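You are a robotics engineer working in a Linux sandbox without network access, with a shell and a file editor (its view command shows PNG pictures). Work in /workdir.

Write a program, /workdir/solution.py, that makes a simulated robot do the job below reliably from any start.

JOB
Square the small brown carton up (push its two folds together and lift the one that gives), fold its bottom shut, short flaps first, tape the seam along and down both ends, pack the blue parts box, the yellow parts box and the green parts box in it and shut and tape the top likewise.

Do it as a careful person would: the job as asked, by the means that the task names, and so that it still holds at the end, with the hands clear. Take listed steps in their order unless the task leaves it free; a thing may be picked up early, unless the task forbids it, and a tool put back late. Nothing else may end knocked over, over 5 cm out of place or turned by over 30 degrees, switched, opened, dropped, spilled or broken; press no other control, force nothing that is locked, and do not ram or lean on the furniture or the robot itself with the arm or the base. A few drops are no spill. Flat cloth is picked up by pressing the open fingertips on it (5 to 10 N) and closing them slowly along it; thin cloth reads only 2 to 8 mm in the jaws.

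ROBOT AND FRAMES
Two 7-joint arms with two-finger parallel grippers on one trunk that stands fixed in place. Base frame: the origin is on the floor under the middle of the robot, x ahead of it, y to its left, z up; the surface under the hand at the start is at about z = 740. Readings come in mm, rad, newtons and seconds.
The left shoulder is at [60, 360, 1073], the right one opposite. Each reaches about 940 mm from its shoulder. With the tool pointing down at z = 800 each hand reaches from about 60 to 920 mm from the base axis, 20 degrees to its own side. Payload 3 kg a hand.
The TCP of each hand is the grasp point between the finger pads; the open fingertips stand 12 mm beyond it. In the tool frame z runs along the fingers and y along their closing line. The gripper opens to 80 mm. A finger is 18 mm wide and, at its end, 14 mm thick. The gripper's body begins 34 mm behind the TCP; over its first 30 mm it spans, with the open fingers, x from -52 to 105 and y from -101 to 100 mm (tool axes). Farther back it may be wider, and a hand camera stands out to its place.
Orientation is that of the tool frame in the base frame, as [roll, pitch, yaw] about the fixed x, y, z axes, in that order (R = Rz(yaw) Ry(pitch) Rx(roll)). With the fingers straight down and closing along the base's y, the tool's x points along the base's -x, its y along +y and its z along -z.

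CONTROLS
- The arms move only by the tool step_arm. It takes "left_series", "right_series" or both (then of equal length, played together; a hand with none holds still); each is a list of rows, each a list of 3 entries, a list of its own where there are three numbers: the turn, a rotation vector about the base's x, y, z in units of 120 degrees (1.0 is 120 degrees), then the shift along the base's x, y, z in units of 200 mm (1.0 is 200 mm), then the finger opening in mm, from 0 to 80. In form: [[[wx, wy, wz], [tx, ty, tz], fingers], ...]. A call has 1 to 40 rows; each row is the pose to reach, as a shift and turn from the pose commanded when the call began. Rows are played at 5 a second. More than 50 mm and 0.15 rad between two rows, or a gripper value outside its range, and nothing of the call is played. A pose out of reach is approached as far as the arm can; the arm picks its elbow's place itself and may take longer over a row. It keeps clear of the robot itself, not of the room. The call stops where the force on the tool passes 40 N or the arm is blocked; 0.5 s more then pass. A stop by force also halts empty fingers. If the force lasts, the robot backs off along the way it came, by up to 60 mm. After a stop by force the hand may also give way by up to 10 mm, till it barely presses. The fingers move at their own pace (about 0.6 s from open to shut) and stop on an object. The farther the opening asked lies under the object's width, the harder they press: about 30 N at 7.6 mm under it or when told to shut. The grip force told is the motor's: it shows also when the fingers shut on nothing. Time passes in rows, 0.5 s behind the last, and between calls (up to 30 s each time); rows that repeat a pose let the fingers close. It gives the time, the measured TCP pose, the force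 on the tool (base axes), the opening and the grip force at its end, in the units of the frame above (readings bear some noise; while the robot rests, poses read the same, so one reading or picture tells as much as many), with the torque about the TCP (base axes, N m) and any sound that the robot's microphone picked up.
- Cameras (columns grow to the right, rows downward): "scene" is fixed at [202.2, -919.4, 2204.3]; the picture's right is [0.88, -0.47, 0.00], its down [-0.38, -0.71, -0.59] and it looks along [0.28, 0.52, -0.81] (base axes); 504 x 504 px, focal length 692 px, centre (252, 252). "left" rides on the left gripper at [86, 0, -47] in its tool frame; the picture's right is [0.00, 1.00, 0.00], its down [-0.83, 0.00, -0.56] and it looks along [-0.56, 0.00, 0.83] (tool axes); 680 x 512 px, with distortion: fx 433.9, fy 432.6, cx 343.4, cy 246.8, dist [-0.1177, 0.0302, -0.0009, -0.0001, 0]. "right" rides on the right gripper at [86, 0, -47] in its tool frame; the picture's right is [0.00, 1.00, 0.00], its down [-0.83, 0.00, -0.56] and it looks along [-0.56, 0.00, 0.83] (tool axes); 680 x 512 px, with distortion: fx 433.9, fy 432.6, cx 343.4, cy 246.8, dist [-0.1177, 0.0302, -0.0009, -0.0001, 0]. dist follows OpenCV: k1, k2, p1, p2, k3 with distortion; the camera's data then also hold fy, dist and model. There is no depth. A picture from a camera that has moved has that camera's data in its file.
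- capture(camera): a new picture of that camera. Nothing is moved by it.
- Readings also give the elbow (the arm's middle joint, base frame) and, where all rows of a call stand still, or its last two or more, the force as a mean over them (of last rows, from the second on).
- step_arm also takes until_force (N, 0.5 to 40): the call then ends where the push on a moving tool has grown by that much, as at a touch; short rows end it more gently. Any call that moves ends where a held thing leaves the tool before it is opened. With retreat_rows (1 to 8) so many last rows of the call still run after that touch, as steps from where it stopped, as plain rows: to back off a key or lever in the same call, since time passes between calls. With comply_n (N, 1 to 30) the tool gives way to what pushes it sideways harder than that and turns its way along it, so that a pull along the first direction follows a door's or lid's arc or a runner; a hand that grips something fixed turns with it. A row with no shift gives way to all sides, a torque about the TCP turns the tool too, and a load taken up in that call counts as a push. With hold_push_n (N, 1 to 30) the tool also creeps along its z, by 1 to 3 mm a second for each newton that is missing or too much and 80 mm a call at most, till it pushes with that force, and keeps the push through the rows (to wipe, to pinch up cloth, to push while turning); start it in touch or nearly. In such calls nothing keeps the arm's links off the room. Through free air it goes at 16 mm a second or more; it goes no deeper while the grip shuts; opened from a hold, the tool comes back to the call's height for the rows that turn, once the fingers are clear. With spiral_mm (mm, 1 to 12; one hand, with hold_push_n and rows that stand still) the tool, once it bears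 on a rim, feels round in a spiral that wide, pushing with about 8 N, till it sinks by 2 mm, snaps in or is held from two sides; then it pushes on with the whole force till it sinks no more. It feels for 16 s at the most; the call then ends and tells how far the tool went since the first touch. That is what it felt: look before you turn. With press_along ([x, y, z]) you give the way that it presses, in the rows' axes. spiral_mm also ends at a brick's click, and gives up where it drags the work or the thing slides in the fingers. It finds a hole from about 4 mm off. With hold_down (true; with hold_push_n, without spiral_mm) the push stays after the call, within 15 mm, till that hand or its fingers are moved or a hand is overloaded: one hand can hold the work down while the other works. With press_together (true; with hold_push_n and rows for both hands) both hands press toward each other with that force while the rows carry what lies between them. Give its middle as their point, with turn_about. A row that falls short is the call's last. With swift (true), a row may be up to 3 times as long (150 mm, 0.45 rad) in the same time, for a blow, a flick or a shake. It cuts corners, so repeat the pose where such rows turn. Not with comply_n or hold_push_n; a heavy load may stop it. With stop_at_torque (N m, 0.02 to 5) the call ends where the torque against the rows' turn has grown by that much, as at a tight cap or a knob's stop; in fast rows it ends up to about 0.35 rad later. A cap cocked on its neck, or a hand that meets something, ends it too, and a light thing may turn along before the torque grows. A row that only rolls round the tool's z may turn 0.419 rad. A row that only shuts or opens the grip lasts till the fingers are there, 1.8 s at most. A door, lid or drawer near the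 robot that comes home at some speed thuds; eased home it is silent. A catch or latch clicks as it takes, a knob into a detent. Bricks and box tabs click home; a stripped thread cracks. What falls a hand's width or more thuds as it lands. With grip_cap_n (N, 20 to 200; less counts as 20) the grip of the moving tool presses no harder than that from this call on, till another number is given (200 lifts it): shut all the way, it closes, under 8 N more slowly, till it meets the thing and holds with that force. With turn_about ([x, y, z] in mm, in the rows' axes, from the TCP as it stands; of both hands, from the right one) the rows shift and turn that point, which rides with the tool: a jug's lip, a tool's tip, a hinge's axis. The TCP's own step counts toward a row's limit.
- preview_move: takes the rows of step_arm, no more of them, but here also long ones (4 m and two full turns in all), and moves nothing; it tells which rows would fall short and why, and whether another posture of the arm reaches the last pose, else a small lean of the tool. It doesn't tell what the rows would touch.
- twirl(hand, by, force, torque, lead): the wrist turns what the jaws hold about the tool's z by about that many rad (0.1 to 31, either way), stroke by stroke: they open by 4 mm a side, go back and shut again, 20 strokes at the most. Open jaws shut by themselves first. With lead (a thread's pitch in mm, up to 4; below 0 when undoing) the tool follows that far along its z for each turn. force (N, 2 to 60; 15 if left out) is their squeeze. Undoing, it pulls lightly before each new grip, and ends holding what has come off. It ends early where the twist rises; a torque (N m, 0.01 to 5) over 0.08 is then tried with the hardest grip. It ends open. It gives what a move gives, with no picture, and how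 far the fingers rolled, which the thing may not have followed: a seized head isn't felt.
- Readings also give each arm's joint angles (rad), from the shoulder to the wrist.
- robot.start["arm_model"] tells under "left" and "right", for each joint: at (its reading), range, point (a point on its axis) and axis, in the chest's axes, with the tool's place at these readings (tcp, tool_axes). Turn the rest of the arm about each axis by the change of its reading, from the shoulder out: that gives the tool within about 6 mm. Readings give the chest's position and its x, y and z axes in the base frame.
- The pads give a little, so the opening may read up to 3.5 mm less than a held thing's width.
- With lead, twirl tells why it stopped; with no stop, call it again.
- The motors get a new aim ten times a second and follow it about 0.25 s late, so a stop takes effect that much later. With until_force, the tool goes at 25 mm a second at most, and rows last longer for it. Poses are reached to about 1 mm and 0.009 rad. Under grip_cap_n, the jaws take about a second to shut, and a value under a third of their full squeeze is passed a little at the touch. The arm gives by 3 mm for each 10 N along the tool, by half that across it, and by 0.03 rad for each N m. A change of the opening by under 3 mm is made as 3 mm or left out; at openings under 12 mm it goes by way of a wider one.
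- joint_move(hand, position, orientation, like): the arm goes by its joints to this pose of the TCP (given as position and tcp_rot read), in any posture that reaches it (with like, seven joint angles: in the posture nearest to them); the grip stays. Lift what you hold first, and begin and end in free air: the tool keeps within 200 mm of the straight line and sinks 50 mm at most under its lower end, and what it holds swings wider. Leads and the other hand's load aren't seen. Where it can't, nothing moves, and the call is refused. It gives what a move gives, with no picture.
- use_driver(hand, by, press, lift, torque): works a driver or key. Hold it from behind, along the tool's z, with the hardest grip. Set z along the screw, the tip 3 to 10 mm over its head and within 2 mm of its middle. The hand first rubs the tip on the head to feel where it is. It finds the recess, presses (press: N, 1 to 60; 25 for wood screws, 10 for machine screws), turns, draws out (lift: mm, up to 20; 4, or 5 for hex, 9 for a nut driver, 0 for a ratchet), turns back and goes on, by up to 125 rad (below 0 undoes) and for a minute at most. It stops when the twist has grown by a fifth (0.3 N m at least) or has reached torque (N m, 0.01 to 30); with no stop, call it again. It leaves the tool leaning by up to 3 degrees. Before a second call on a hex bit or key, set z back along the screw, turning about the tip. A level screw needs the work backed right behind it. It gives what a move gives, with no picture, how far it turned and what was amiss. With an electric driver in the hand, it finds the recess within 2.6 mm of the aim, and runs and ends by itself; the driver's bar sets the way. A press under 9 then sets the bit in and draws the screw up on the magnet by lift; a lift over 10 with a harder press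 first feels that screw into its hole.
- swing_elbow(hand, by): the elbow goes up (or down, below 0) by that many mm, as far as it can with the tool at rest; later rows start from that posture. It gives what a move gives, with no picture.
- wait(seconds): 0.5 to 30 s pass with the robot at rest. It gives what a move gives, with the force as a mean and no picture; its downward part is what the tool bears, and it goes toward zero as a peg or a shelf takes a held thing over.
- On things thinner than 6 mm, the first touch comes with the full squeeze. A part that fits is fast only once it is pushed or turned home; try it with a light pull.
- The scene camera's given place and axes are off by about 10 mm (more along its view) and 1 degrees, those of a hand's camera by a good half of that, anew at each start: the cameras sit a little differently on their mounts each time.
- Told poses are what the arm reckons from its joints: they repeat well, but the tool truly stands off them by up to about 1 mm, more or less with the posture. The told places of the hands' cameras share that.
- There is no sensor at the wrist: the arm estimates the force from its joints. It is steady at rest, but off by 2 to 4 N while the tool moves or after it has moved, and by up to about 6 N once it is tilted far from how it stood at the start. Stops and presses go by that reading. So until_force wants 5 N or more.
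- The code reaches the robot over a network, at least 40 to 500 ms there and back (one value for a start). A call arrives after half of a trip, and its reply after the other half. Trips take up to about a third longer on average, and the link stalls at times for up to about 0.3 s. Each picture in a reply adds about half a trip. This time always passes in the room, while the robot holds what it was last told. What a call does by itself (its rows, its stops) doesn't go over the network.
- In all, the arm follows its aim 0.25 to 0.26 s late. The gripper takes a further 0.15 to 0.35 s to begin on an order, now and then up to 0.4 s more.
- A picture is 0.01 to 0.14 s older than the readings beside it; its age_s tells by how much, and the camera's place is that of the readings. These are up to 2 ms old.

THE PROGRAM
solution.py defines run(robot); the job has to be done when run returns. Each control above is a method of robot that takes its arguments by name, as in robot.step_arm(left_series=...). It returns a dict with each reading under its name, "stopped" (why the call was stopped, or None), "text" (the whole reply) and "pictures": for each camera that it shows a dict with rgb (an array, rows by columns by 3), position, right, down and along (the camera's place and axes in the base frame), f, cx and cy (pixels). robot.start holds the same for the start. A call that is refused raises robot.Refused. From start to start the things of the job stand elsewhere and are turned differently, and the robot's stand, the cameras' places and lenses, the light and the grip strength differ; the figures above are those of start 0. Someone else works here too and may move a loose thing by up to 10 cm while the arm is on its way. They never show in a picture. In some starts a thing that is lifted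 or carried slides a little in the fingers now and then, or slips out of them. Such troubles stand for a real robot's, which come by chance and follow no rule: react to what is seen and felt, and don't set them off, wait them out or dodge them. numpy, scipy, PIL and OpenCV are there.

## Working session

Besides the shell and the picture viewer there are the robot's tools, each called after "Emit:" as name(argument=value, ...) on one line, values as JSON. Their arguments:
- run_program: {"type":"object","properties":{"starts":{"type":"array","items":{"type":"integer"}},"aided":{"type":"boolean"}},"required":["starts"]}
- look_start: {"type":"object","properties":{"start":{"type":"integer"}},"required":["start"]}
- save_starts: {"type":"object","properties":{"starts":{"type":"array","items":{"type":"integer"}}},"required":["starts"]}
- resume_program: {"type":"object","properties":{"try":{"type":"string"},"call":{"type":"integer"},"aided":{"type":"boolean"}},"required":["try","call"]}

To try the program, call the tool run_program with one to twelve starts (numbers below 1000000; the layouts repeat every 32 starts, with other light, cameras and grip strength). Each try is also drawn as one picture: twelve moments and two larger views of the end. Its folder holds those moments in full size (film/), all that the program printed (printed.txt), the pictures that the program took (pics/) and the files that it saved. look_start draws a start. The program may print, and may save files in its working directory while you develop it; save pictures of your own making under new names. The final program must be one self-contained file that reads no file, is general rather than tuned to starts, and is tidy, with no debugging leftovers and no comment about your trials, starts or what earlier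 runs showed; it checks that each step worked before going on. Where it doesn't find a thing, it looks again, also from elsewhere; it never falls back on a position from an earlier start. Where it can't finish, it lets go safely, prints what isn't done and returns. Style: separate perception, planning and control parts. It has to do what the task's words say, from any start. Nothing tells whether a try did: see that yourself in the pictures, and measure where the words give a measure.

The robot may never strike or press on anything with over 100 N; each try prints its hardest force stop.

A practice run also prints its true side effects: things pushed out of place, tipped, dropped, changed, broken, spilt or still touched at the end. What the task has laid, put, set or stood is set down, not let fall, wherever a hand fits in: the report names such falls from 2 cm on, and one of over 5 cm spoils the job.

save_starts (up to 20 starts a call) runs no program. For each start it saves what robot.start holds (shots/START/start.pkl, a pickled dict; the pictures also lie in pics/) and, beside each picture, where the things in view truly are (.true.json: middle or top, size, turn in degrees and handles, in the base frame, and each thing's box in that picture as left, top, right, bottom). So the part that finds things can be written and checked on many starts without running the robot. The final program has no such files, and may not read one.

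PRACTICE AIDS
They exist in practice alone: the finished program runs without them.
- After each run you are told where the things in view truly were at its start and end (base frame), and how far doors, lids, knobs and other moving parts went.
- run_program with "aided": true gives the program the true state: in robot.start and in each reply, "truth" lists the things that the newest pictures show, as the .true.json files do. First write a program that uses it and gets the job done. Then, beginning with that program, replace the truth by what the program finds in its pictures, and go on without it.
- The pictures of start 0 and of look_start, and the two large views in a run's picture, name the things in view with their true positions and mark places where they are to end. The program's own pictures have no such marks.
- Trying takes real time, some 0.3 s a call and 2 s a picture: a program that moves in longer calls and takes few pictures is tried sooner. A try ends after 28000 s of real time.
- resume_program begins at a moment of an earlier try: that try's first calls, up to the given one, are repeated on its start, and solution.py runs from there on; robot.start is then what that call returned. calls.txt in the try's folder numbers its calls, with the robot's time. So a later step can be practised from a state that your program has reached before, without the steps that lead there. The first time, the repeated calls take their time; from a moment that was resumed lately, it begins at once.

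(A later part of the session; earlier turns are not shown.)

```bash
cd /workdir; cat src/5_job.py
```

```text
# ======================================================================================
# The job
# ======================================================================================

SHUT = dict.fromkeys(range(4), 90)
PATIENCE, MOST_STEPS = 12, 90


class Job:
    """Does whichever step the carton's state calls for. Each step ends with a look at what it has done."""

    def __init__(self, robot):
        self.arms = Arms(robot)
        self.eyes = Eyes(robot, self.arms)
        self.carton = self.gun = self.gun_home = self.gun_hold = self.clutter = None
        self.boxes, self.taped, self.just_taped = dict.fromkeys(COLOURS), set(), False
        self.unsure = True
        self.put_down = None

    def run(self):
        patience = PATIENCE
        for _ in range(MOST_STEPS):
            step = self.next_step()
            if step is None or patience <= 0:
                break
            try:
                step()
            except Exception as trouble:
                print(f'Trouble in {step.__name__}: {trouble}.')
                patience -= getattr(trouble, 'weight', 1)
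                self.let_go(holding=not isinstance(trouble, Slip))
        self.let_go()
        left = self.not_done()
        print('Not done: ' + '; '.join(left) + '.' if left else 'Done.')

    def next_step(self):
        if self.put_down:
            return self.put_down
        if self.unsure:
            return self.look_round
        if self.gun.edge:
            return self.right_gun
        if self.just_taped:
            return self.inspect_tape
        rim, flaps = self.carton.p[2], self.carton.flaps
        if rim == TABLE:
            return self.square_up if self.carton.opening < 65 else self.stand_up
        if rim == RIM_UPRIGHT and self.boxes:
            return self.pack
        if rim in self.taped:
            return self.return_gun if not self.gun_is_in_place() else self.turn_over if rim == RIM_BOTTOM_UP else None
        if min(flaps[1::2]) < 52 and max(flaps[::2]) < 25:
            return self.fold_short
        return self.fold_long if min(flaps[::2]) < 25 else self.tape_seam

    def not_done(self):
        squared = self.carton is not None and self.carton.opening > 65
        steps = {'squaring the carton up': squared, 'shutting and taping its bottom': RIM_BOTTOM_UP in self.taped,
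                 **{f'packing the {colour} parts box': colour not in self.boxes for colour in COLOURS},
                 'shutting and taping its top': RIM_UPRIGHT in self.taped, 'putting the tape gun back': self.gun_is_in_place()}
        return [step for step, done in steps.items() if not done]

    def let_go(self, holding=True):
        """Put down what is held and take both hands out of the way."""
        self.put_down, self.unsure = self.put_down if holding else None, True
        for action in [self.put_down] * bool(self.put_down) + [functools.partial(self.withdraw, hand) for hand in HANDS[::-1]]:
            try:
                action()
            except Trouble as trouble:
                print(f'Trouble in letting go: {trouble}.')
                if isinstance(trouble, Slip):
                    self.put_down = None

    def withdraw(self, hand):
        here = self.arms.aim[hand]
        if here.p[2] < self.headroom():
            on_top = self.carton is not None and TABLE < self.carton.p[2] < here.p[2] + 15
            self.arms.move(**{hand: here + 50 * (Z if on_top else -here.R[:, 2])}, step=15)
        self.park(hand)

    # ---- Getting about ----

    def headroom(self):
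        return headroom(self.carton) if self.carton else TABLE + 160

    def high_way(self, hand, pose):
        here = self.arms.aim[hand]
        return [here + max(self.headroom() - here.p[2], 0) * Z, pose + max(self.headroom() - pose.p[2], 0) * Z, pose]

    def park(self, *hands):
        arms = self.arms
        away = [hand for hand in hands if np.linalg.norm(arms.aim[hand].p - PARKED[hand].p) > 10]
        if away:
            arms.move(**{hand: self.high_way(hand, PARKED[hand]) for hand in away})
        for hand in away:
            arms.take_posture(hand, PARKED_JOINTS[hand])

    def hover(self, hand, pose):
        """Bring a hand over its work by a high way, with the other one parked."""
        self.park(HANDS[1 - HANDS.index(hand)])
        self.arms.move(**{hand: self.high_way(hand, pose)})

    def turned_like(self, hand, pose):
        here = self.arms.aim[hand]
        return abs(here.spin - pose.spin) < 30 and np.linalg.norm(here.swing - pose.swing) < 50

    # ---- Looking ----

    def look_round(self):
        """Find all things anew, from further places if need be."""
        views, raised = [], 0 if self.carton is None else 80
        for shift in SURVEY_SHIFTS:
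            for left, right in SURVEY:
                self.arms.move(left=left + (shift + raised * Z), right=right + (shift + raised * Z), rest=1)
                views += self.eyes.look(*HANDS)
            views = self.eyes.checked(views)
            carton = find_carton(views, self.carton, RIM_BOTTOM_UP in self.taped)
            gun = self.gun and gun_near(views, self.gun)[1] or find_gun(views)
            if carton and carton.p[2] == RIM_UPRIGHT and self.boxes:
                self.carton = carton
                self.hover('right', inside_view_pose(carton))
                self.look_inside()
            boxes = {colour: box and box_near(views, colour, box)[1] or find_box(views, colour) for colour, box in self.boxes.items()}
            missing = [name for name, thing in {'carton': carton, 'tape gun': gun, **boxes}.items() if thing is None]
            if not missing:
                break
        else:
            raise Missing('not found: ' + ', '.join(missing))
        self.carton, self.gun, self.boxes, self.unsure = carton, gun, boxes, False
        self.gun_home = self.gun_home or gun
        if self.clutter is None:
            known = [carton_model(TABLE)(*carton_values(carton))] + [box_blocks(box.size, *box.p[:2], box.yaw) for box in boxes.values()]
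            self.clutter = map_clutter(views, np.concatenate(known))
        self.park(*HANDS)

    def look_inside(self):
        """Strike the parts boxes that lie in the carton off those that are still to be packed."""
        views = self.eyes.look('right')
        self.boxes = {colour: box for colour, box in self.boxes.items() if not lies_in(views, colour, self.carton)}

    def see_carton(self, *hands, guess=None, load=()):
        carton = fit_carton(self.eyes.look(*hands, load=load), guess or self.carton)[1]
        if carton is None:
            raise Trouble('the carton is not as it should be')
        self.carton = carton
        return carton

    def check_carton(self, *hands):
        if not carton_stays(self.eyes.look(*hands), self.carton):
            raise Trouble('the carton has moved')

    def watch(self, *hands):
        """Bring hands to where their cameras see the standing carton."""
        ways = {}
        for hand in hands:
            pose = watch_pose(self.carton, hand)
            if self.turned_like(hand, pose):
                ways[hand] = self.high_way(hand, pose)[::2]
            else:
                self.park(hand)
                ways[hand] = [Pose((560, 230, 1130), spin=-20), pose] if hand == 'left' else [pose]
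        self.arms.move(**ways)

    def see_box(self, hand, colour):
        """Look at a parts box again. True if it lies where it was taken to be."""
        box = self.boxes[colour]
        found = box_near(self.eyes.look(hand), colour, box)[1]
        if found is None:
            self.arms.move(**{hand: self.arms.aim[hand] + 120 * Z})
            found = box_near(self.eyes.look(hand), colour, box)[1]
        if found is None:
            raise Trouble(f'the {colour} parts box is not where it was')
        self.boxes[colour] = found
        return np.linalg.norm(found.p - box.p) < 10 and abs(wrap(found.yaw - box.yaw, 180)) < 12

    # ---- Squaring up ----

    def square_up(self):
        for extra in (6, 8, 11, 15, 20):
            place = squaring_place(self.carton, self.gun)
            self.arrange(clearing_planner(self.clutter, self.carton, place), dict.fromkeys(COLOURS, 2))
            self.park(*HANDS)
            if place is self.carton:
                self.push_folds()
                return self.prop()
            self.slide_carton(place, extra)
        raise Trouble('the flat carton does not slide into place')

    def slide_carton(self, place, extra):
        arms, flat = self.arms, self.carton
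        arms.move(left=Pose((500, flat.p[1] + 190, 1040), spin=-30), right=[80, slide_pose(flat, 250)])
        flat = self.see_carton(*HANDS)
        arms.move(right=slide_pose(flat, 25))
        self.check_carton('left')
        arms.move(right=slide_pose(flat, 10))
        arms.move(right=slide_pose(flat, -6), step=6, rest=1, touching=True)
        arms.move(right=slide_pose(beyond(flat, place, extra), -6), step=10, swing=2, rest=1, touching=True)
        arms.move(right=[slide_pose(place, 5), slide_pose(place, 250)])
        self.see_carton(*HANDS, guess=Carton(place.p, place.yaw, flat.opening))

    def push_folds(self):
        """Push the two folds together and lift the right one, which gives."""
        arms, flat = self.arms, self.carton
        wide = lambda above: {'left': stop_pose(flat, flat.opening) + (11 * flat.R[:, 1] + above * Z),
                              'right': squaring_pose(flat, flat.opening) + (-26 * flat.R[:, 1] + above * Z)}
        arms.move(left=[12, wide(110)['left']], right=[30, wide(110)['right']])
        flat = self.see_carton(*HANDS)
        arms.move(**wide(30), step=20)
        self.check_carton(*HANDS)
        arms.move(**wide(8), step=11)
        arms.move(**wide(0), step=2.5)
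        arms.move(left=stop_pose(flat, flat.opening), right=squaring_pose(flat, flat.opening), step=4, rest=2, touching=True)
        angles = [angle for angle in (3, 4, 5, 6.5, 8, 10, 12, *range(15, 94, 3), 95, 92, 89.5) if angle > flat.opening]
        arms.move(left=[stop_pose(flat, angle) for angle in angles], right=[squaring_pose(flat, angle) for angle in angles], touching=True)

    def prop(self):
        """Bend one short flap in while the right hand holds the tube square, so that it stays open."""
        arms, lying = self.arms, Carton(self.carton.p, self.carton.yaw, 89)
        arms.move(left=[lying.pose((-20, 200, 130), spin=-90), 0, lying.pose((-130, 200, 200), 20, 50, -130),
                        lying.pose((-230, 90, 190), 0, 86, -180)])
        self.carton = lying
        lying = self.see_carton('left')
        arms.move(left=[prop_pose(lying, 0, 15) + vec(-50, 0, 60), prop_pose(lying, 0, 15)])
        arms.move(left=[prop_pose(lying, angle, -3) for angle in range(0, 91, 6)], step=6, rest=2, touching=True)
        arms.move(left=[prop_pose(lying, 60, 10), prop_pose(lying, 30, 25), lying.pose((-200, 80, 70), 0, 86, -180),
                        lying.pose((-230, 50, 190), 0, 88, -180)], step=20)
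        corner = arms.aim['right']
        arms.move(right=[corner + 9 * Z, corner + vec(0, -15, 45)], step=5)
        arms.move(right=[80, lying.pose((-60, -220, 330), spin=55)])
        self.see_carton(*HANDS, guess=Carton(lying.p, lying.yaw, 85, (0, 42, 0, 0)))

    def stand_up(self):
        """Take the lying tube by its upper bottom flap and stand it on its top flaps."""
        arms, lying = self.arms, self.carton
        centre, yaw = lying.points((0, -SHORT_WALL / 2 * cos(lying.opening), HALF_WIDTH + CARD / 2)), lying.yaw
        arms.move(left=[40, lying.pose((-230, 50, 190), 0, 88, -180), pinch_pose(centre, 90, yaw, 50)],
                  right=lying.pose((-60, -220, 330), spin=55))
        self.check_carton('right')
        arms.move(left=pinch_pose(centre, 90, yaw), step=15)
        self.put_down = self.release_flap
        if not 1.5 < arms.grip('left', 0) < 7:
            raise Trouble('the flap is not in the fingers')
        self.park('right')
        goal = station(RIM_BOTTOM_UP, 82, lying.flaps)
        aloft, middle = vec(560, -190, 935), goal.p - WALL_HEIGHT / 2 * Z
        way = [pinch_pose(centre + 70 * Z, 90, yaw), pinch_pose(aloft, 90, yaw)]
        way += [pinch_pose(aloft, 90 * (1 - t), yaw + (goal.yaw - yaw) * t) for t in np.linspace(0, 1, 22)]
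        arms.move(left=way + [pinch_pose(middle + 50 * Z, 0, goal.yaw)], step=20)
        self.carton = goal
        arms.move(left=pinch_pose(middle + 28 * Z, 0, goal.yaw), step=8)
        self.release_flap()
        self.watch(*HANDS)
        self.see_carton(*HANDS)

    def release_flap(self):
        arms, self.put_down = self.arms, None
        if arms.gap('left') > 1.5:
            arms.move(left=arms.aim['left'] + -45 * Z, step=3, touching=True, until_force=5)
        arms.grip('left', 30)
        arms.move(left=arms.aim['left'] + -50 * arms.aim['left'].R[:, 2])

    # ---- Folding ----

    def fold_short(self):
        """Bend a short flap well past shut, since it springs back."""
        arms, carton = self.arms, self.carton
        end = -1 if carton.flaps[SHORT_FLAP[-1]] < 52 else 1
        self.watch(*HANDS)
        arms.move(right=[0, short_flap_pose(carton, end, 0, 70), short_flap_pose(carton, end, 0, 15)])
        self.check_carton('left')
        arms.move(right=short_flap_pose(carton, end, 0), step=5, rest=1, touching=True)
        arms.move(right=[short_flap_pose(carton, end, angle) for angle in range(4, 121, 4)], rest=2, touching=True)
        arms.move(right=arms.aim['right'] + 140 * Z, step=15)
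        arms.opening['right'] = 80
        self.watch(*HANDS)
        self.see_carton(*HANDS, guess=carton.with_flaps({SHORT_FLAP[end]: 75}))

    def bring_left(self, pose):
        """Bring the left hand to a pose over the carton's near end."""
        if not self.turned_like('left', pose):
            self.park('left')
            self.arms.move(left=[Pose((490, 120, 1100), spin=-20), Pose.leaning((470, 0, 1100), 20, 45, -120),
                                 long_flap_pose(self.carton, 1, 0, 40) + 70 * self.carton.R[:, 1]])
        self.arms.move(left=pose)

    def fold_long(self):
        """Bend a long flap shut; the first one while the right hand holds the short flaps down."""
        arms, carton = self.arms, self.carton
        side = 1 if carton.flaps[LONG_FLAP[1]] < 25 else -1
        out, bend = side * carton.R[:, 0], lambda first, last: [long_flap_pose(carton, side, a) for a in range(first, last + 1, 3)]
        self.watch('right')
        arms.opening['left'] = 0
        self.bring_left(long_flap_pose(carton, side, 0, 35))
        self.check_carton('right')
        if side == 1:
            arms.move(right=[80, short_hold_pose(carton, 110)])
            arms.move(right=short_hold_pose(carton, -2), step=10, rest=1, touching=True)
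        arms.move(left=long_flap_pose(carton, side, 0, 15))
        arms.move(left=long_flap_pose(carton, side, 0), step=5, rest=1, touching=True)
        arms.move(left=bend(3, 60), rest=1, touching=True)
< truncated lines 303-372 >
...       raise Trouble('the tape gun is not where it was put')
        self.gun = found

    def slide_gun(self, place):
        """Slide the gun over the table by the end of its handle, which is nearer to the robot."""
        if self.grasp_gun(85):
            self.arms.move(right=handle_pose(place, 85), step=10, swing=3, rest=1, touching=True)
            self.release_gun(place)

    def right_gun(self):
        """Slide a gun that has fallen on its edge to where it has room, and tip it back onto its plate."""
        arms, rest, edge = self.arms, gun_rest(self.gun_home), self.gun.edge
        place = Gun(rest.points((0, 45 - 30 * edge, 0)), rest.yaw, edge)
        self.park(*HANDS)
        if self.grasp_gun(45):
            arms.move(right=[handle_pose(place, 45), *tipping_way(place, 45)], step=10, swing=3, rest=1, touching=True)
            self.unsure = True
            self.open_gun_hand()
            arms.move(right=arms.aim['right'] + -70 * arms.aim['right'].R[:, 2], step=8)
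            self.park('right')

    def take_gun(self):
        self.arms.move(right=Pose((600, -430, 1080), spin=-20))
        for _ in range(6):
            if gun_in_reach(self.gun) is not self.gun:
                self.slide_gun(gun_in_reach(self.gun))
            elif self.grasp_gun(0):
                along = self.gun.local(self.arms.measured('right').p)[0]
                self.gun_hold, self.put_down = GunHold(handle_widths(*self.eyes.look('right')), along), self.put_gun
                return self.arms.move(right=[self.gun.pose((0, 0, 80)), GUN_WAITS], step=25)
        raise Trouble('the tape gun does not stay where it is')

    def see_gun_hold(self):
        """See how the gun sits in the fingers by now. False if it has sagged too far to work with."""
        hold = self.gun_hold
        found = gun_sag(*self.eyes.look('right'), self.arms.measured('right'), hold.widths)
        sag, hold.shift[2] = found or (MOST_SAG, hold.shift[2])
        hold.sag = min(sag, MOST_SAG)
        return sag < MOST_SAG

    def put_gun(self):
        arms, place = self.arms, gun_rest(self.gun_home)
        over = lambda above: self.gun_hold.hand_poses(handle_pose(place, 0, above))
        if arms.gap('right') < GUN_HANDLE[0] / 2:
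            raise Slip('the tape gun has slipped out')
        if np.linalg.norm(arms.aim['right'].swing) > 20:
            arms.move(right=[arms.aim['right'] + 100 * Z, GUN_WAITS + 130 * Z, GUN_WAITS], step=25, swing=5)
        for above in (110, 50):
            self.see_gun_hold()
            arms.move(right=over(above), step=25, swing=6)
        arms.move(right=over(-1), step=4, rest=1, touching=True, until_force=20)
        self.release_gun(place)

    def gun_place(self):
        return self.gun_home if RIM_UPRIGHT in self.taped else gun_rest(self.gun_home)

    def gun_is_in_place(self):
        if self.gun_home is None:
            return True
        gun, place = self.gun, self.gun_place()
        return np.linalg.norm(gun.p - place.p) < 22 and abs(wrap(gun.yaw - place.yaw)) < 12 and not gun.edge

    def return_gun(self):
        self.park(*HANDS)
        self.slide_gun(self.gun_place())

    def lay_tape(self):
        arms, carton, hold, done = self.arms, self.carton, self.gun_hold, [TAPE_START]

        def roll(*marks):
            arms.move(right=hold.hand_poses(*gun_way(carton, [done[-1], *marks])), rest=1, touching=True)
            done.extend(marks)

        def bear_down():
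            for _ in range(5):
                missing = SEAM_GIVE - arms.lag('right')[2]
                if abs(missing) < 1:
                    return
                hold.shift[0] += missing
                roll()
            raise Trouble('the roller does not bear on the seam')

        start = gun_way(carton, done)[0]
        arms.move(right=[Pose.leaning((680, -420, 1120), 80, 60, -55), start + 130 * Z, start], step=25, swing=5, rest=1)
        if not self.see_gun_hold():
            raise Trouble('the tape gun does not sit right in the fingers')
        roll(UP_FAR_WALL[0])
        roll(*UP_FAR_WALL[1:])
        roll(*OVER_FAR_CORNER)
        bear_down()
        roll(SEAM_MIDDLE)
        bear_down()
        arms.move(left=long_hold_pose(carton, 30) + 30 * carton.R[:, 1], step=10)
        arms.move(left=[Pose.leaning(carton.points((170, 130, 110)), 0, 25, -150), side_hold_pose(carton, 70), side_hold_pose(carton, 15)])
        arms.move(left=side_hold_pose(carton, -12), step=5, rest=1, touching=True)
        roll(SEAM_END)
        roll(*OVER_NEAR_CORNER, DOWN_NEAR_WALL[0])
        roll(*DOWN_NEAR_WALL[1:])
        self.just_taped = True
        roll(*TEAR_OFF)
        arms.move(right=[arms.aim['right'] + vec(0, -60, 130), Pose.leaning((520, -440, 1130), 80, 50, -70), GUN_WAITS], step=30, swing=6)
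        arms.move(left=[side_hold_pose(carton, 20), side_hold_pose(carton, 120) + 60 * carton.R[:, 0]], step=15)

    def inspect_tape(self):
        """See that the flaps stay shut by themselves, and that the tape runs along the seam and down both ends."""
        arms, self.just_taped = self.arms, False
        self.park(*HANDS)
        self.watch(*HANDS)
        views = self.eyes.look(*HANDS)
        carton = fit_carton(views, self.carton.with_flaps(SHUT))[1]
        if carton is None:
            raise Trouble('the flaps have not stayed shut')
        self.carton = carton
        if not tape_shows(views, carton, SEAM_SPOTS):
            raise Trouble('the tape does not cover the whole seam')
        self.park('left')
        for end in (-1, 1):
            way = tail_view_way(carton, end)
            arms.move(right=way)
            views = self.eyes.look('right')
            arms.move(right=way[-2::-1])
            if not tape_shows(views, carton, tail_spots(end)):
                raise Trouble('the tape does not reach down both ends')
        self.taped.add(carton.p[2])

    # ---- Turning over ----

    def turn_over(self):
        """Clamp the carton between both hands, roll it over and stand it on its taped bottom."""
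        arms, goal = self.arms, station(RIM_UPRIGHT)
        self.arrange(turning_planner(self.clutter, self.carton), dict.fromkeys(COLOURS, 2))
        self.park(*HANDS)
        carton = self.carton
        centre, yaw = carton.p - CLAMP_DEPTH * Z, carton.yaw
        wide = clamp_poses(centre + 130 * Z, yaw, 0, 70, CLAMP_LEAN)
        arms.move(left=[80, Pose((560, 200, 1100), spin=-60), wide['left']], right=[0, Pose((620, -450, 1080)), wide['right']])
        self.check_carton(*HANDS)
        arms.move(**together([clamp_poses(centre + up * Z, yaw, 0, clear, CLAMP_LEAN) for up, clear in ((60, 25), (0, 12))]), step=20)
        arms.move(**clamp_poses(centre, yaw, 0, -CLAMP_SQUEEZE, CLAMP_LEAN), step=4, rest=2, touching=True)
        self.put_down = self.lower_clamp
        self.check_clamp()
        aloft, down = vec(*goal.p[:2], 940), goal.p + (CLAMP_DEPTH - WALL_HEIGHT) * Z
        clamp = lambda point, yaw, rolled, lean: clamp_poses(point, yaw, rolled, -CLAMP_SQUEEZE, lean)
        arms.move(**together([clamp(centre + t * (aloft - centre), yaw + t * (goal.yaw - yaw), 0, np.interp(t, [0.2, 1], [CLAMP_LEAN, 90]))
                              for t in np.linspace(0, 1, 11)[1:]]), rest=1, touching=True)
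        self.check_clamp()
        arms.move(**together([clamp(aloft, goal.yaw, rolled, 90) for rolled in range(5, 181, 5)]), rest=1, touching=True)
        self.carton = goal
        self.check_clamp()
        arms.move(**together([clamp(aloft + t * (down + 15 * Z - aloft), goal.yaw, 180, np.interp(t, [0, 0.7], [90, CLAMP_LEAN]))
                              for t in np.linspace(0, 1, 13)[1:]]), rest=1, touching=True)
        arms.move(**clamp(down - Z, goal.yaw, 180, CLAMP_LEAN), step=3, rest=1, touching=True)
        self.put_down = None
        arms.move(**clamp_poses(down, goal.yaw, 180, 15, CLAMP_LEAN), step=4)
        arms.move(**together([clamp_poses(down + up * Z, goal.yaw, 180, clear, CLAMP_LEAN) for up, clear in ((50, 45), (210, 70))]))
        self.see_carton(*HANDS)
        arms.move(left=PARKED['left'] + 20 * Z, right=Pose((600, -380, 1100), spin=-60))
        self.park(*HANDS)

    def check_clamp(self):
        across = unit(self.arms.aim['left'].p - self.arms.aim['right'].p)
        if (self.arms.lag('left') - self.arms.lag('right')) @ across < CLAMP_SQUEEZE:
            raise Trouble('the carton is not between the hands')

    def lower_clamp(self):
        aims, self.put_down = self.arms.aim, None
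        self.arms.move(**{hand: aims[hand] + min(TABLE + 85 - aims[hand].p[2], 0) * Z for hand in HANDS}, step=5, touching=True, until_force=6)
        self.arms.move(**{hand: aims[hand] + -25 * aims[hand].R[:, 2] for hand in HANDS}, step=5)

    # ---- The parts boxes ----

    def arrange(self, planner, allowed):
        """Move parts boxes until none needs more steps to be packed than it is allowed."""
        for _ in range(8):
            moves = planner.plan(self.boxes, allowed)
            if not moves:
                return
            all((self.drag_box if kind == 'drag' else self.lift_box)(colour, hand, goal, planner) for colour, kind, hand, goal in moves)
        raise Trouble('the parts boxes do not stay where they are put')

    def approach(self, hand, colour, pose_at, heights):
        """Come down over a parts box, with a look at each height. True if it has stayed where it was."""
        for above in heights:
            pose = pose_at(self.boxes[colour], above)
            if above == heights[0]:
                self.hover(hand, pose)
            else:
                self.arms.move(**{hand: pose}, step=35)
            if not self.see_box(hand, colour):
                return False
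        return True

    def pick(self, hand, colour, planner):
        arms, box = self.arms, self.boxes[colour]
        spin = float(planner.spins(hand, box.p, np.array(box.yaw), planner.tall))
        grasp = lambda box, above=0: grasp_pose(box, spin + wrap(box.yaw - spin, 180), above)
        arms.opening[hand] = box.size[1] + 14
        if np.isnan(spin) or not self.approach(hand, colour, grasp, (130, 35)):
            return False
        taken = grasp(self.boxes[colour])
        arms.move(**{hand: taken}, step=12, rest=1)
        self.put_down = lambda: self.set_box(hand, taken, box.size)
        arms.grip(hand, 0)
        self.check_hold(hand, box.size)
        return True

    def check_hold(self, hand, size):
        if abs(self.arms.gap(hand) - size[1]) > 5:
            raise Trouble('the parts box is not in the fingers')

    def set_box(self, hand, pose, size):
        arms, self.put_down = self.arms, None
        if arms.gap(hand) < 20:
            return
        if np.linalg.norm(arms.aim[hand].p - pose.p) > 30:
            arms.move(**{hand: self.high_way(hand, pose + 15 * Z)}, step=30)
        arms.move(**{hand: pose + -0.5 * Z}, step=4, rest=1, touching=True)
        arms.grip(hand, size[1] + 14)
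        arms.move(**{hand: pose + 130 * Z})

    def lift_box(self, colour, hand, goal, planner):
        arms = self.arms
        if not self.pick(hand, colour, planner):
            return False
        start, end = arms.aim[hand], grasp_pose(goal, float(planner.spins(hand, goal.p, np.array(goal.yaw), planner.tall)))
        between = [start.blend(end, share) for share in np.linspace(0, 1, 20)]
        cramped = min(planner.tall.around(pose.p, np.array(pose.spin), HAND_OUTLINE) for pose in between) < 3
        up = (self.headroom() - start.p[2] if cramped else 60) * Z
        arms.move(**{hand: [start + up, end + up, end + 15 * Z]}, step=30)
        self.check_hold(hand, goal.size)
        self.set_box(hand, end, goal.size)
        self.boxes[colour] = goal
        return self.see_box(hand, colour)

    def drag_box(self, colour, hand, goal, planner):
        arms, start, pose = self.arms, self.boxes[colour], planner.drag_pose(hand, self.boxes[colour])
        over = lambda box, above: pose + (box.p - start.p + above * Z - 0.5 * max(above - 12, 0) * pose.R[:, 2] * (1, 1, 0))
        arms.opening[hand] = 0.0
        if pose is None or not self.approach(hand, colour, over, (110, 12)):
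            return False
        box = self.boxes[colour]
        arms.move(**{hand: over(box, -4.5)}, step=4, rest=1, touching=True)
        arms.move(**{hand: over(goal, -4.5) + 3 * unit(goal.p - box.p)}, step=9, rest=1, touching=True)
        arms.move(**{hand: [over(goal, 12), over(goal, 110)]}, step=30)
        self.boxes[colour] = goal
        return self.see_box(hand, colour)

    def pack(self):
        """Lay the next parts box in the carton: the first two go to its ends, the last one between them."""
        arms, colour, end = self.arms, next(iter(self.boxes)), (0, -1, 1)[len(self.boxes) - 1]
        planner = packing_planner(self.clutter, self.carton)
        self.arrange(planner, {colour: 0})
        if not self.pick('right', colour, planner):
            return
        size, (along, roll) = self.boxes[colour].size, PACKING[end]
        rest = CARD + (size[2] - GRASP_DEPTH) * cos(roll) + size[1] / 2 * sin(abs(roll)) + 2.7 * (end < 0)
        arms.move(right=self.high_way('right', packing_pose(self.carton, 285, roll, roll)), step=30)
        self.watch('left')
        self.check_hold('right', size)
        carton = self.see_carton(*HANDS, load=[held_box_blocks(arms.measured('right'), size)])
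        arms.move(right=packing_pose(carton, 245, roll, roll))
        way = [packing_pose(carton, 110, roll, roll), packing_pose(carton, rest + 14, along, roll)]
        if arms.move(right=way, step=5, rest=1, touching=True, until_force=10):
            raise Trouble('something is in the way in the carton')
        arms.move(right=packing_pose(carton, rest - 1, along, roll), step=3, rest=1, touching=True, until_force=8)
        self.put_down = None
        arms.grip('right', size[1] + 16)
        arms.move(right=packing_pose(carton, rest + 36, along - 4 * end, roll), step=10, touching=True)
        if end:
            self.push_to_end(end)
        arms.move(right=[packing_pose(carton, 85, 0, 0), packing_pose(carton, 250, 0, 0), inside_view_pose(carton)], step=20)
        self.look_inside()
        if colour in self.boxes:
            raise Trouble(f'the {colour} parts box is not in the carton')
        self.see_carton(*HANDS)

    def push_to_end(self, end):
        """Go down beside the box that was just laid in, and shove it to the carton's end by opening the fingers."""
        arms, carton, beside = self.arms, self.carton, PACKING[-end]
        arms.move(right=[0, packing_pose(carton, 78, *beside)], step=8, swing=4, rest=2, touching=True)
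        arms.move(right=packing_pose(carton, 52, *beside), step=6, touching=True)
        way = [packing_pose(carton, 48, 4 * -end, 3), packing_pose(carton, 42, 9 * end, 2)]
        way += [item for opening in range(10, 81, 10) for item in (opening, way[-1])]
        arms.move(right=way, step=5, swing=3, rest=2, touching=True)


def run(robot):
    Job(robot).run()
```

```bash
cd /workdir; sed -n 298,378p src/5_job.py
```

```text
            arms.move(right=[80, short_hold_pose(carton, 110)])
            arms.move(right=short_hold_pose(carton, -2), step=10, rest=1, touching=True)
        arms.move(left=long_flap_pose(carton, side, 0, 15))
        arms.move(left=long_flap_pose(carton, side, 0), step=5, rest=1, touching=True)
        arms.move(left=bend(3, 60), rest=1, touching=True)
        if side == 1:
            arms.move(right=[short_hold_pose(carton, 20) + -8 * out, short_hold_pose(carton, 130) + -20 * out], step=12)
        arms.move(left=bend(63, 90), rest=2, touching=True)
        pressed = arms.aim['left']
        arms.move(left=[pressed + (45 * Z + 15 * out), pressed + (110 * Z + 15 * out)], step=15)
        self.watch('right')
        self.see_carton(*HANDS, guess=carton.with_flaps({LONG_FLAP[side]: 42, 1: 80, 3: 80}))

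    # ---- Taping ----

    def tape_seam(self):
        arms, carton = self.arms, self.carton
        self.watch('right')
        arms.opening['left'] = 80
        self.bring_left(long_hold_pose(carton, 100))
        arms.move(left=long_hold_pose(carton, 75))
        arms.move(left=long_hold_pose(carton, -13), step=6, rest=2, touching=True)
        self.see_carton(*HANDS, guess=carton.with_flaps(SHUT))
        self.take_gun()
        self.lay_tape()
        self.put_gun()

    def find_gun_near(self, place):
        """The gun as the right hand's camera sees it near a place, from farther off if need be; or None."""
        found = gun_near(self.eyes.look('right'), place)[1]
        if found is None:
            self.arms.move(right=gun_in_reach(place).pose((-30, 0, 280)))
            views = self.eyes.look('right')
            found = gun_near(views, place)[1] or find_gun(views)
        return found

    def see_gun(self):
        """Look at the tape gun again. True if it lies where it was taken to be; else it now belongs where it was moved to."""
        gun, found = self.gun, self.find_gun_near(self.gun)
        moved = np.inf if found is None else np.linalg.norm(found.p - gun.p)
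        if moved > 20 and not gun.edge:
            self.gun_home = found
        if found is None or found.edge != gun.edge:
            raise Trouble('the tape gun is not where it was')
        self.gun = found
        return moved < 8

    def grasp_gun(self, back):
        """Shut the fingers on the gun's handle, `back` from the usual place. False if the gun has been moved."""
        arms, pose = self.arms, lambda above: handle_pose(self.gun, back, above)
        arms.opening['right'] = 60
        arms.move(right=[arms.aim['right'] + max(pose(170).p[2] - arms.aim['right'].p[2], 0) * Z, pose(170)])
        if not self.see_gun():
            return False
        gun = self.gun
        arms.move(right=pose(45), step=35)
        if not self.see_gun():
            return False
        self.gun = gun
        arms.move(right=pose(0), step=25)
        self.put_down = self.open_gun_hand
        if abs(arms.grip('right', 0) - GUN_HANDLE[abs(gun.edge)]) > 3:
            raise Trouble('the tape gun is not in the fingers')
        return True

    def open_gun_hand(self):
        self.put_down = None
        self.arms.grip('right', 55)

    def release_gun(self, place):
        self.open_gun_hand()
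        self.arms.move(right=self.arms.aim['right'] + 170 * Z)
        found = self.find_gun_near(place)
        if found is None:
            raise Trouble('the tape gun is not where it was put')
        self.gun = found

    def slide_gun(self, place):
        """Slide the gun over the table by the end of its handle, which is nearer to the robot."""
        if self.grasp_gun(85):
            self.arms.move(right=handle_pose(place, 85), step=10, swing=3, rest=1, touching=True)
```

```bash
cd /workdir; cat src/1_base.py src/2_ctrl.py
```

```text
"""Square up a flat carton, close and tape its bottom, pack three boxes, close and tape its top.

Lengths are in mm, angles in degrees and forces in N, in the robot's base frame unless noted.
The parts of this file: geometry, known shapes, control, perception, planning, the job.
"""
import functools
import itertools

import cv2
import numpy as np
from scipy.optimize import least_squares
from scipy.spatial.transform import Rotation

# ======================================================================================
# Geometry
# ======================================================================================

X, Y, Z = np.eye(3)
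HANDS = ('left', 'right')


def vec(*values):
    return np.array(values, float)


def unit(v):
    return v / np.linalg.norm(v, axis=-1, keepdims=True)


def sin(degrees):
    return np.sin(np.radians(degrees))


def cos(degrees):
    return np.cos(np.radians(degrees))


def wrap(degrees, period=360):
    return (degrees + period / 2) % period - period / 2


def heading(v):
    return np.degrees(np.arctan2(v[..., 1], v[..., 0]))


def turn(rotvec):
    """The rotation matrix of a rotation vector given in degrees."""
    return Rotation.from_rotvec(rotvec, degrees=True).as_matrix()


def rotvec_of(matrix):
    return Rotation.from_matrix(matrix).as_rotvec(degrees=True)


TOOL_DOWN = np.diag([-1.0, 1.0, -1.0])


class Pose:
    """A pose of the TCP. From straight down the tool is spun about the vertical, then swung.

    The spin is not wrapped, so that it also says which way round the wrist has to go.
    """

    def __init__(self, p, swing=(0, 0), spin=0):
        self.p, self.swing, self.spin = np.array(p, float), np.array(swing, float), float(spin)
        self.R = turn([*self.swing, 0]) @ turn(self.spin * Z) @ TOOL_DOWN

    @classmethod
    def leaning(cls, p, toward, lean, spin):
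        """The fingers point `lean` degrees off straight down, toward the heading `toward`."""
        return cls(p, lean * vec(sin(toward), -cos(toward)), spin)

    @classmethod
    def from_matrix(cls, p, R, spin_near):
        z = R[:, 2]
        bare = cls.leaning(p, heading(z), np.degrees(np.arccos(np.clip(-z[2], -1, 1))), 0)
        spin = heading((TOOL_DOWN @ bare.R.T @ R @ TOOL_DOWN)[:, 0])
        return cls(p, bare.swing, spin_near + wrap(spin - spin_near))

    def __add__(self, shift):
        return Pose(self.p + shift, self.swing, self.spin)

    def blend(self, other, share):
        return Pose(self.p + share * (other.p - self.p), self.swing + share * (other.swing - self.swing),
                    self.spin + share * (other.spin - self.spin))

    def points(self, local):
        return self.p + np.asarray(local, float) @ self.R.T


class Frame:
    """An upright frame: a place and a turn about the vertical."""

    def __init__(self, p, yaw):
        self.p, self.yaw = np.array(p, float), float(yaw)
        self.R = turn(self.yaw * Z)

    def points(self, local):
        return self.p + np.asarray(local, float) @ self.R.T

    def local(self, points):
        return (np.asarray(points, float) - self.p) @ self.R

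    def moved(self, shift=(0, 0, 0), yaw=0):
        return Frame(self.points(shift), self.yaw + yaw)

    def pose(self, point, toward=0, lean=0, spin=0, by=(0, 0, 0)):
        """The pose that brings the tool's point `by` to this frame's `point`."""
        pose = Pose.leaning(self.points(point), toward + self.yaw, lean, spin + self.yaw)
        return pose + -pose.R @ np.asarray(by, float)


class Carton(Frame):
    """The carton as it was seen: its frame, how far it is squared, and the angles of the flaps that are worked on."""

    def __init__(self, p, yaw, opening, flaps=(0, 0, 0, 0)):
        super().__init__(p, yaw)
        self.opening, self.flaps = opening, np.array(flaps, float)

    def with_flaps(self, angles):
        """The carton with other angles of some flaps, given by their index."""
        return Carton(self.p, self.yaw, self.opening, [angles.get(index, now) for index, now in enumerate(self.flaps)])


class Box(Frame):
    """A parts box as it lies: its frame is in the middle of its underside."""

    def __init__(self, p, yaw, size):
        super().__init__(p, yaw)
        self.size = size

    def outline(self):
        return self.points(rectangle(self.size[0] / 2, self.size[1] / 2))


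class Gun(Frame):
    """The tape gun on the table: its frame is at the place to grip it, with x along the handle.

    `edge` is 0 where it lies on its plate, and 1 or -1 where it has been rolled that way onto an edge.
    """

    def __init__(self, p, yaw, edge=0):
        height, pitch = GUN_LIES[edge]
        super().__init__((*p[:2], TABLE + height), yaw)
        self.edge, self.tilt = edge, turn(-pitch * Y) @ turn(90 * edge * X)


def rectangle(x, y):
    """The corners of a level rectangle; x and y are each a half size or a pair of bounds."""
    (x0, x1), (y0, y1) = [v if np.ndim(v) else (-v, v) for v in (x, y)]
    return np.array([(x0, y0, 0), (x1, y0, 0), (x1, y1, 0), (x0, y1, 0)], float)


def hull(*outlines):
    points = np.vstack(outlines)
    return points[cv2.convexHull(points[:, :2].astype(np.float32), returnPoints=False)[:, 0]]


def over_rectangle(x, y):
    """Points spread over a level rectangle with these half sizes."""
    return np.array([(a, b, 0) for a in np.linspace(-x, x, 7) for b in np.linspace(-y, y, 4)])


# ======================================================================================
# Known shapes
# ======================================================================================

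TABLE, BRINK = 740.0, 552.0

# The carton. Squared, its frame has x across the seam, y along it and z up, with the origin
# between the hinges of the two upper short flaps.
HALF_LENGTH, HALF_WIDTH, WALL_HEIGHT = 122.0, 86.5, 94.0
FLAP, LONG_HINGE, CARD = 85.0, 4.0, 3.3
RIM_BOTTOM_UP = TABLE + FLAP + LONG_HINGE + WALL_HEIGHT
RIM_UPRIGHT = TABLE + LONG_HINGE + CARD / 2 + WALL_HEIGHT
# Its flaps are numbered: the long ones by the side of x that they are on, the short ones by the end of y.
LONG_FLAP, SHORT_FLAP = {-1: 0, 1: 2}, {1: 1, -1: 3}
FLAP_NOTCH, FLAP_REACH = 3.3, 85.5
# Flat or lying, its frame is on the table under the lower wall, with x along the tube.
LEFT_FOLD, RIGHT_FOLD, SHORT_WALL = 120.0, -291.5, 170.0

BOX = vec(110, 52, 40)
COLOURS = ('blue', 'yellow', 'green')

# The tape gun: the middle of its roll, its handle's width and depth, and the handle's height and slope for each way it can lie.
GUN_HUB, GUN_HANDLE = vec(75, 26.5, 0), (22.0, 34.0)
GUN_LIES = {0: (29.0, 0.0), 1: (23.5, 6.3), -1: (52.0, 21.5)}

# Points of the hand and of the held tape gun, in the tool frame.
TIP = vec(0, 0, 12)
TIP_CAMERA_SIDE, TIP_FAR_SIDE = vec(9, 0, 12), vec(-9, 0, 12)
ROLLER = vec(-178, -33, 0)

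# The map of what lies on the table.
MAP_ORIGIN, MAP_CELL, MAP_SHAPE = vec(480, -420), 2.0, (280, 450)


def map_cells(points):
    return np.round((points[..., :2] - MAP_ORIGIN) / MAP_CELL).astype(int)


def map_distances(outlines, taken=None):
    """For each cell of the map, how far it is from these outlines and from the cells that are taken."""
    free = np.ones(MAP_SHAPE, np.uint8) if taken is None else (~taken).astype(np.uint8)
    for outline in outlines:
        cv2.fillConvexPoly(free, map_cells(outline)[:, ::-1].astype(np.int32), 0)
    return MAP_CELL * np.minimum(cv2.distanceTransform(free, cv2.DIST_L2, 3), 100)


# ======================================================================================
# Control
# ======================================================================================

class Trouble(Exception):
    """A step did not go as it should."""

    weight = 1


class Missing(Trouble):
    """A thing was not found from anywhere."""

    weight = 5


class Slip(Trouble):
    """What was held has left the fingers."""


class Arms:
    """Moves the two hands along poses and keeps the newest readings."""

    def __init__(self, robot):
        self.robot = robot
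        self.reading = robot.start
        self.aim = {hand: self.measured(hand, 0) for hand in HANDS}
        self.opening = {hand: 80.0 for hand in HANDS}

    def measured(self, hand, spin_near=None):
        R = Rotation.from_euler('xyz', self.reading[hand + '_tcp_rot']).as_matrix()
        spin_near = self.aim[hand].spin if spin_near is None else spin_near
        return Pose.from_matrix(self.reading[hand + '_position'], R, spin_near)

    def gap(self, hand):
        return self.reading[hand + '_finger_gap']

    def joints(self, hand):
        return np.array(self.reading[hand + '_joint angles'], float)

    def lag(self, hand):
        """How far what the hand presses on keeps it from its aim."""
        return self.measured(hand).p - self.aim[hand].p

    def move(self, step=45.0, swing=7.5, rest=0, touching=False, **ways):
        """Take each named hand through its way: a list of poses and of finger openings.

        An opening holds from the pose before it on. `step` and `swing` limit a row, `rest`
        adds rows at the end. Unless `touching`, the hands are taken to end in free air.
        """
        options = {key: ways.pop(key) for key in list(ways) if key not in HANDS}
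        rows = {hand: self._rows(hand, way, step, swing) for hand, way in ways.items()}
        count = max(map(len, rows.values())) + rest
        rows = {hand: own + own[-1:] * (count - len(own)) for hand, own in rows.items()}
        for first in range(0, count, 40):
            if self._play({hand: own[first:first + 40] for hand, own in rows.items()}, options):
                return True
        if not touching:
            self.aim.update({hand: self.measured(hand) for hand in rows})
        return False

    def grip(self, hand, opening):
        self.move(**{hand: [opening]}, rest=4, touching=True)
        return self.gap(hand)

    def take_posture(self, hand, joints):
        """Let the arm take the posture nearest to these joint angles, with the hand where it is."""
        if np.abs(self.joints(hand) - joints).max() > 0.15:
            try:
                self.reading = self.robot.joint_move(hand=hand, position=list(self.reading[hand + '_position']),
                                                     orientation=list(self.reading[hand + '_tcp_rot']), like=list(joints))
            except self.robot.Refused:
                return
            self.aim[hand] = self.measured(hand)

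    def _rows(self, hand, way, step, swing):
        pose, opening, rows = self.aim[hand], self.opening[hand], []
        for item in way if isinstance(way, list) else [way]:
            if isinstance(item, Pose):
                count = int(np.ceil(max(np.linalg.norm(item.p - pose.p) / step, self._sweep(pose, item) / swing, 1e-6)))
                rows += [(pose.blend(item, (k + 1) / count), opening) for k in range(count)]
                pose = item
            else:
                opening = float(item)
        if not rows or rows[-1][1] != opening:
            rows.append((pose, opening))
        return rows

    @staticmethod
    def _sweep(start, end):
        """The fastest rate of turning on the way from one pose to another, per whole way."""
        turns = [start.blend(end, share).R for share in np.linspace(0, 1, 7)]
        return 6 * max(np.linalg.norm(rotvec_of(b @ a.T)) for a, b in zip(turns, turns[1:]))

    def _play(self, rows, options):
        """Play one call. True if it ended at a touch that was asked for."""
        series = {hand + '_series': [[(rotvec_of(pose.R @ self.aim[hand].R.T) / 120).tolist(),
                                      ((pose.p - self.aim[hand].p) / 200).tolist(), opening]
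                                     for pose, opening in own] for hand, own in rows.items()}
        try:
            self.reading = self.robot.step_arm(**series, **options)
        except self.robot.Refused as refusal:
            raise Trouble(f'a move was refused ({refusal})') from refusal
        short = [key for key in self.reading if 'out of reach' in key]
        halted = self.reading['stopped'] or (short and f'{short[0]}: {self.reading[short[0]]}')
        for hand, own in rows.items():
            pose, self.opening[hand] = own[-1]
            if halted:
                here = self.measured(hand)
                nearest = min([self.aim[hand]] + [row[0] for row in own], key=lambda row: np.linalg.norm(
                    row.p - here.p) + 3 * np.linalg.norm(rotvec_of(row.R @ here.R.T)))
                pose = self.measured(hand, nearest.spin)
            self.aim[hand] = pose
        if halted and 'left the tool' in halted:
            raise Slip('the held thing has slipped out')
        if halted and (short or 'until_force' not in options):
            raise Trouble(f'a move was halted ({halted[:160]})')
        return bool(halted)
```

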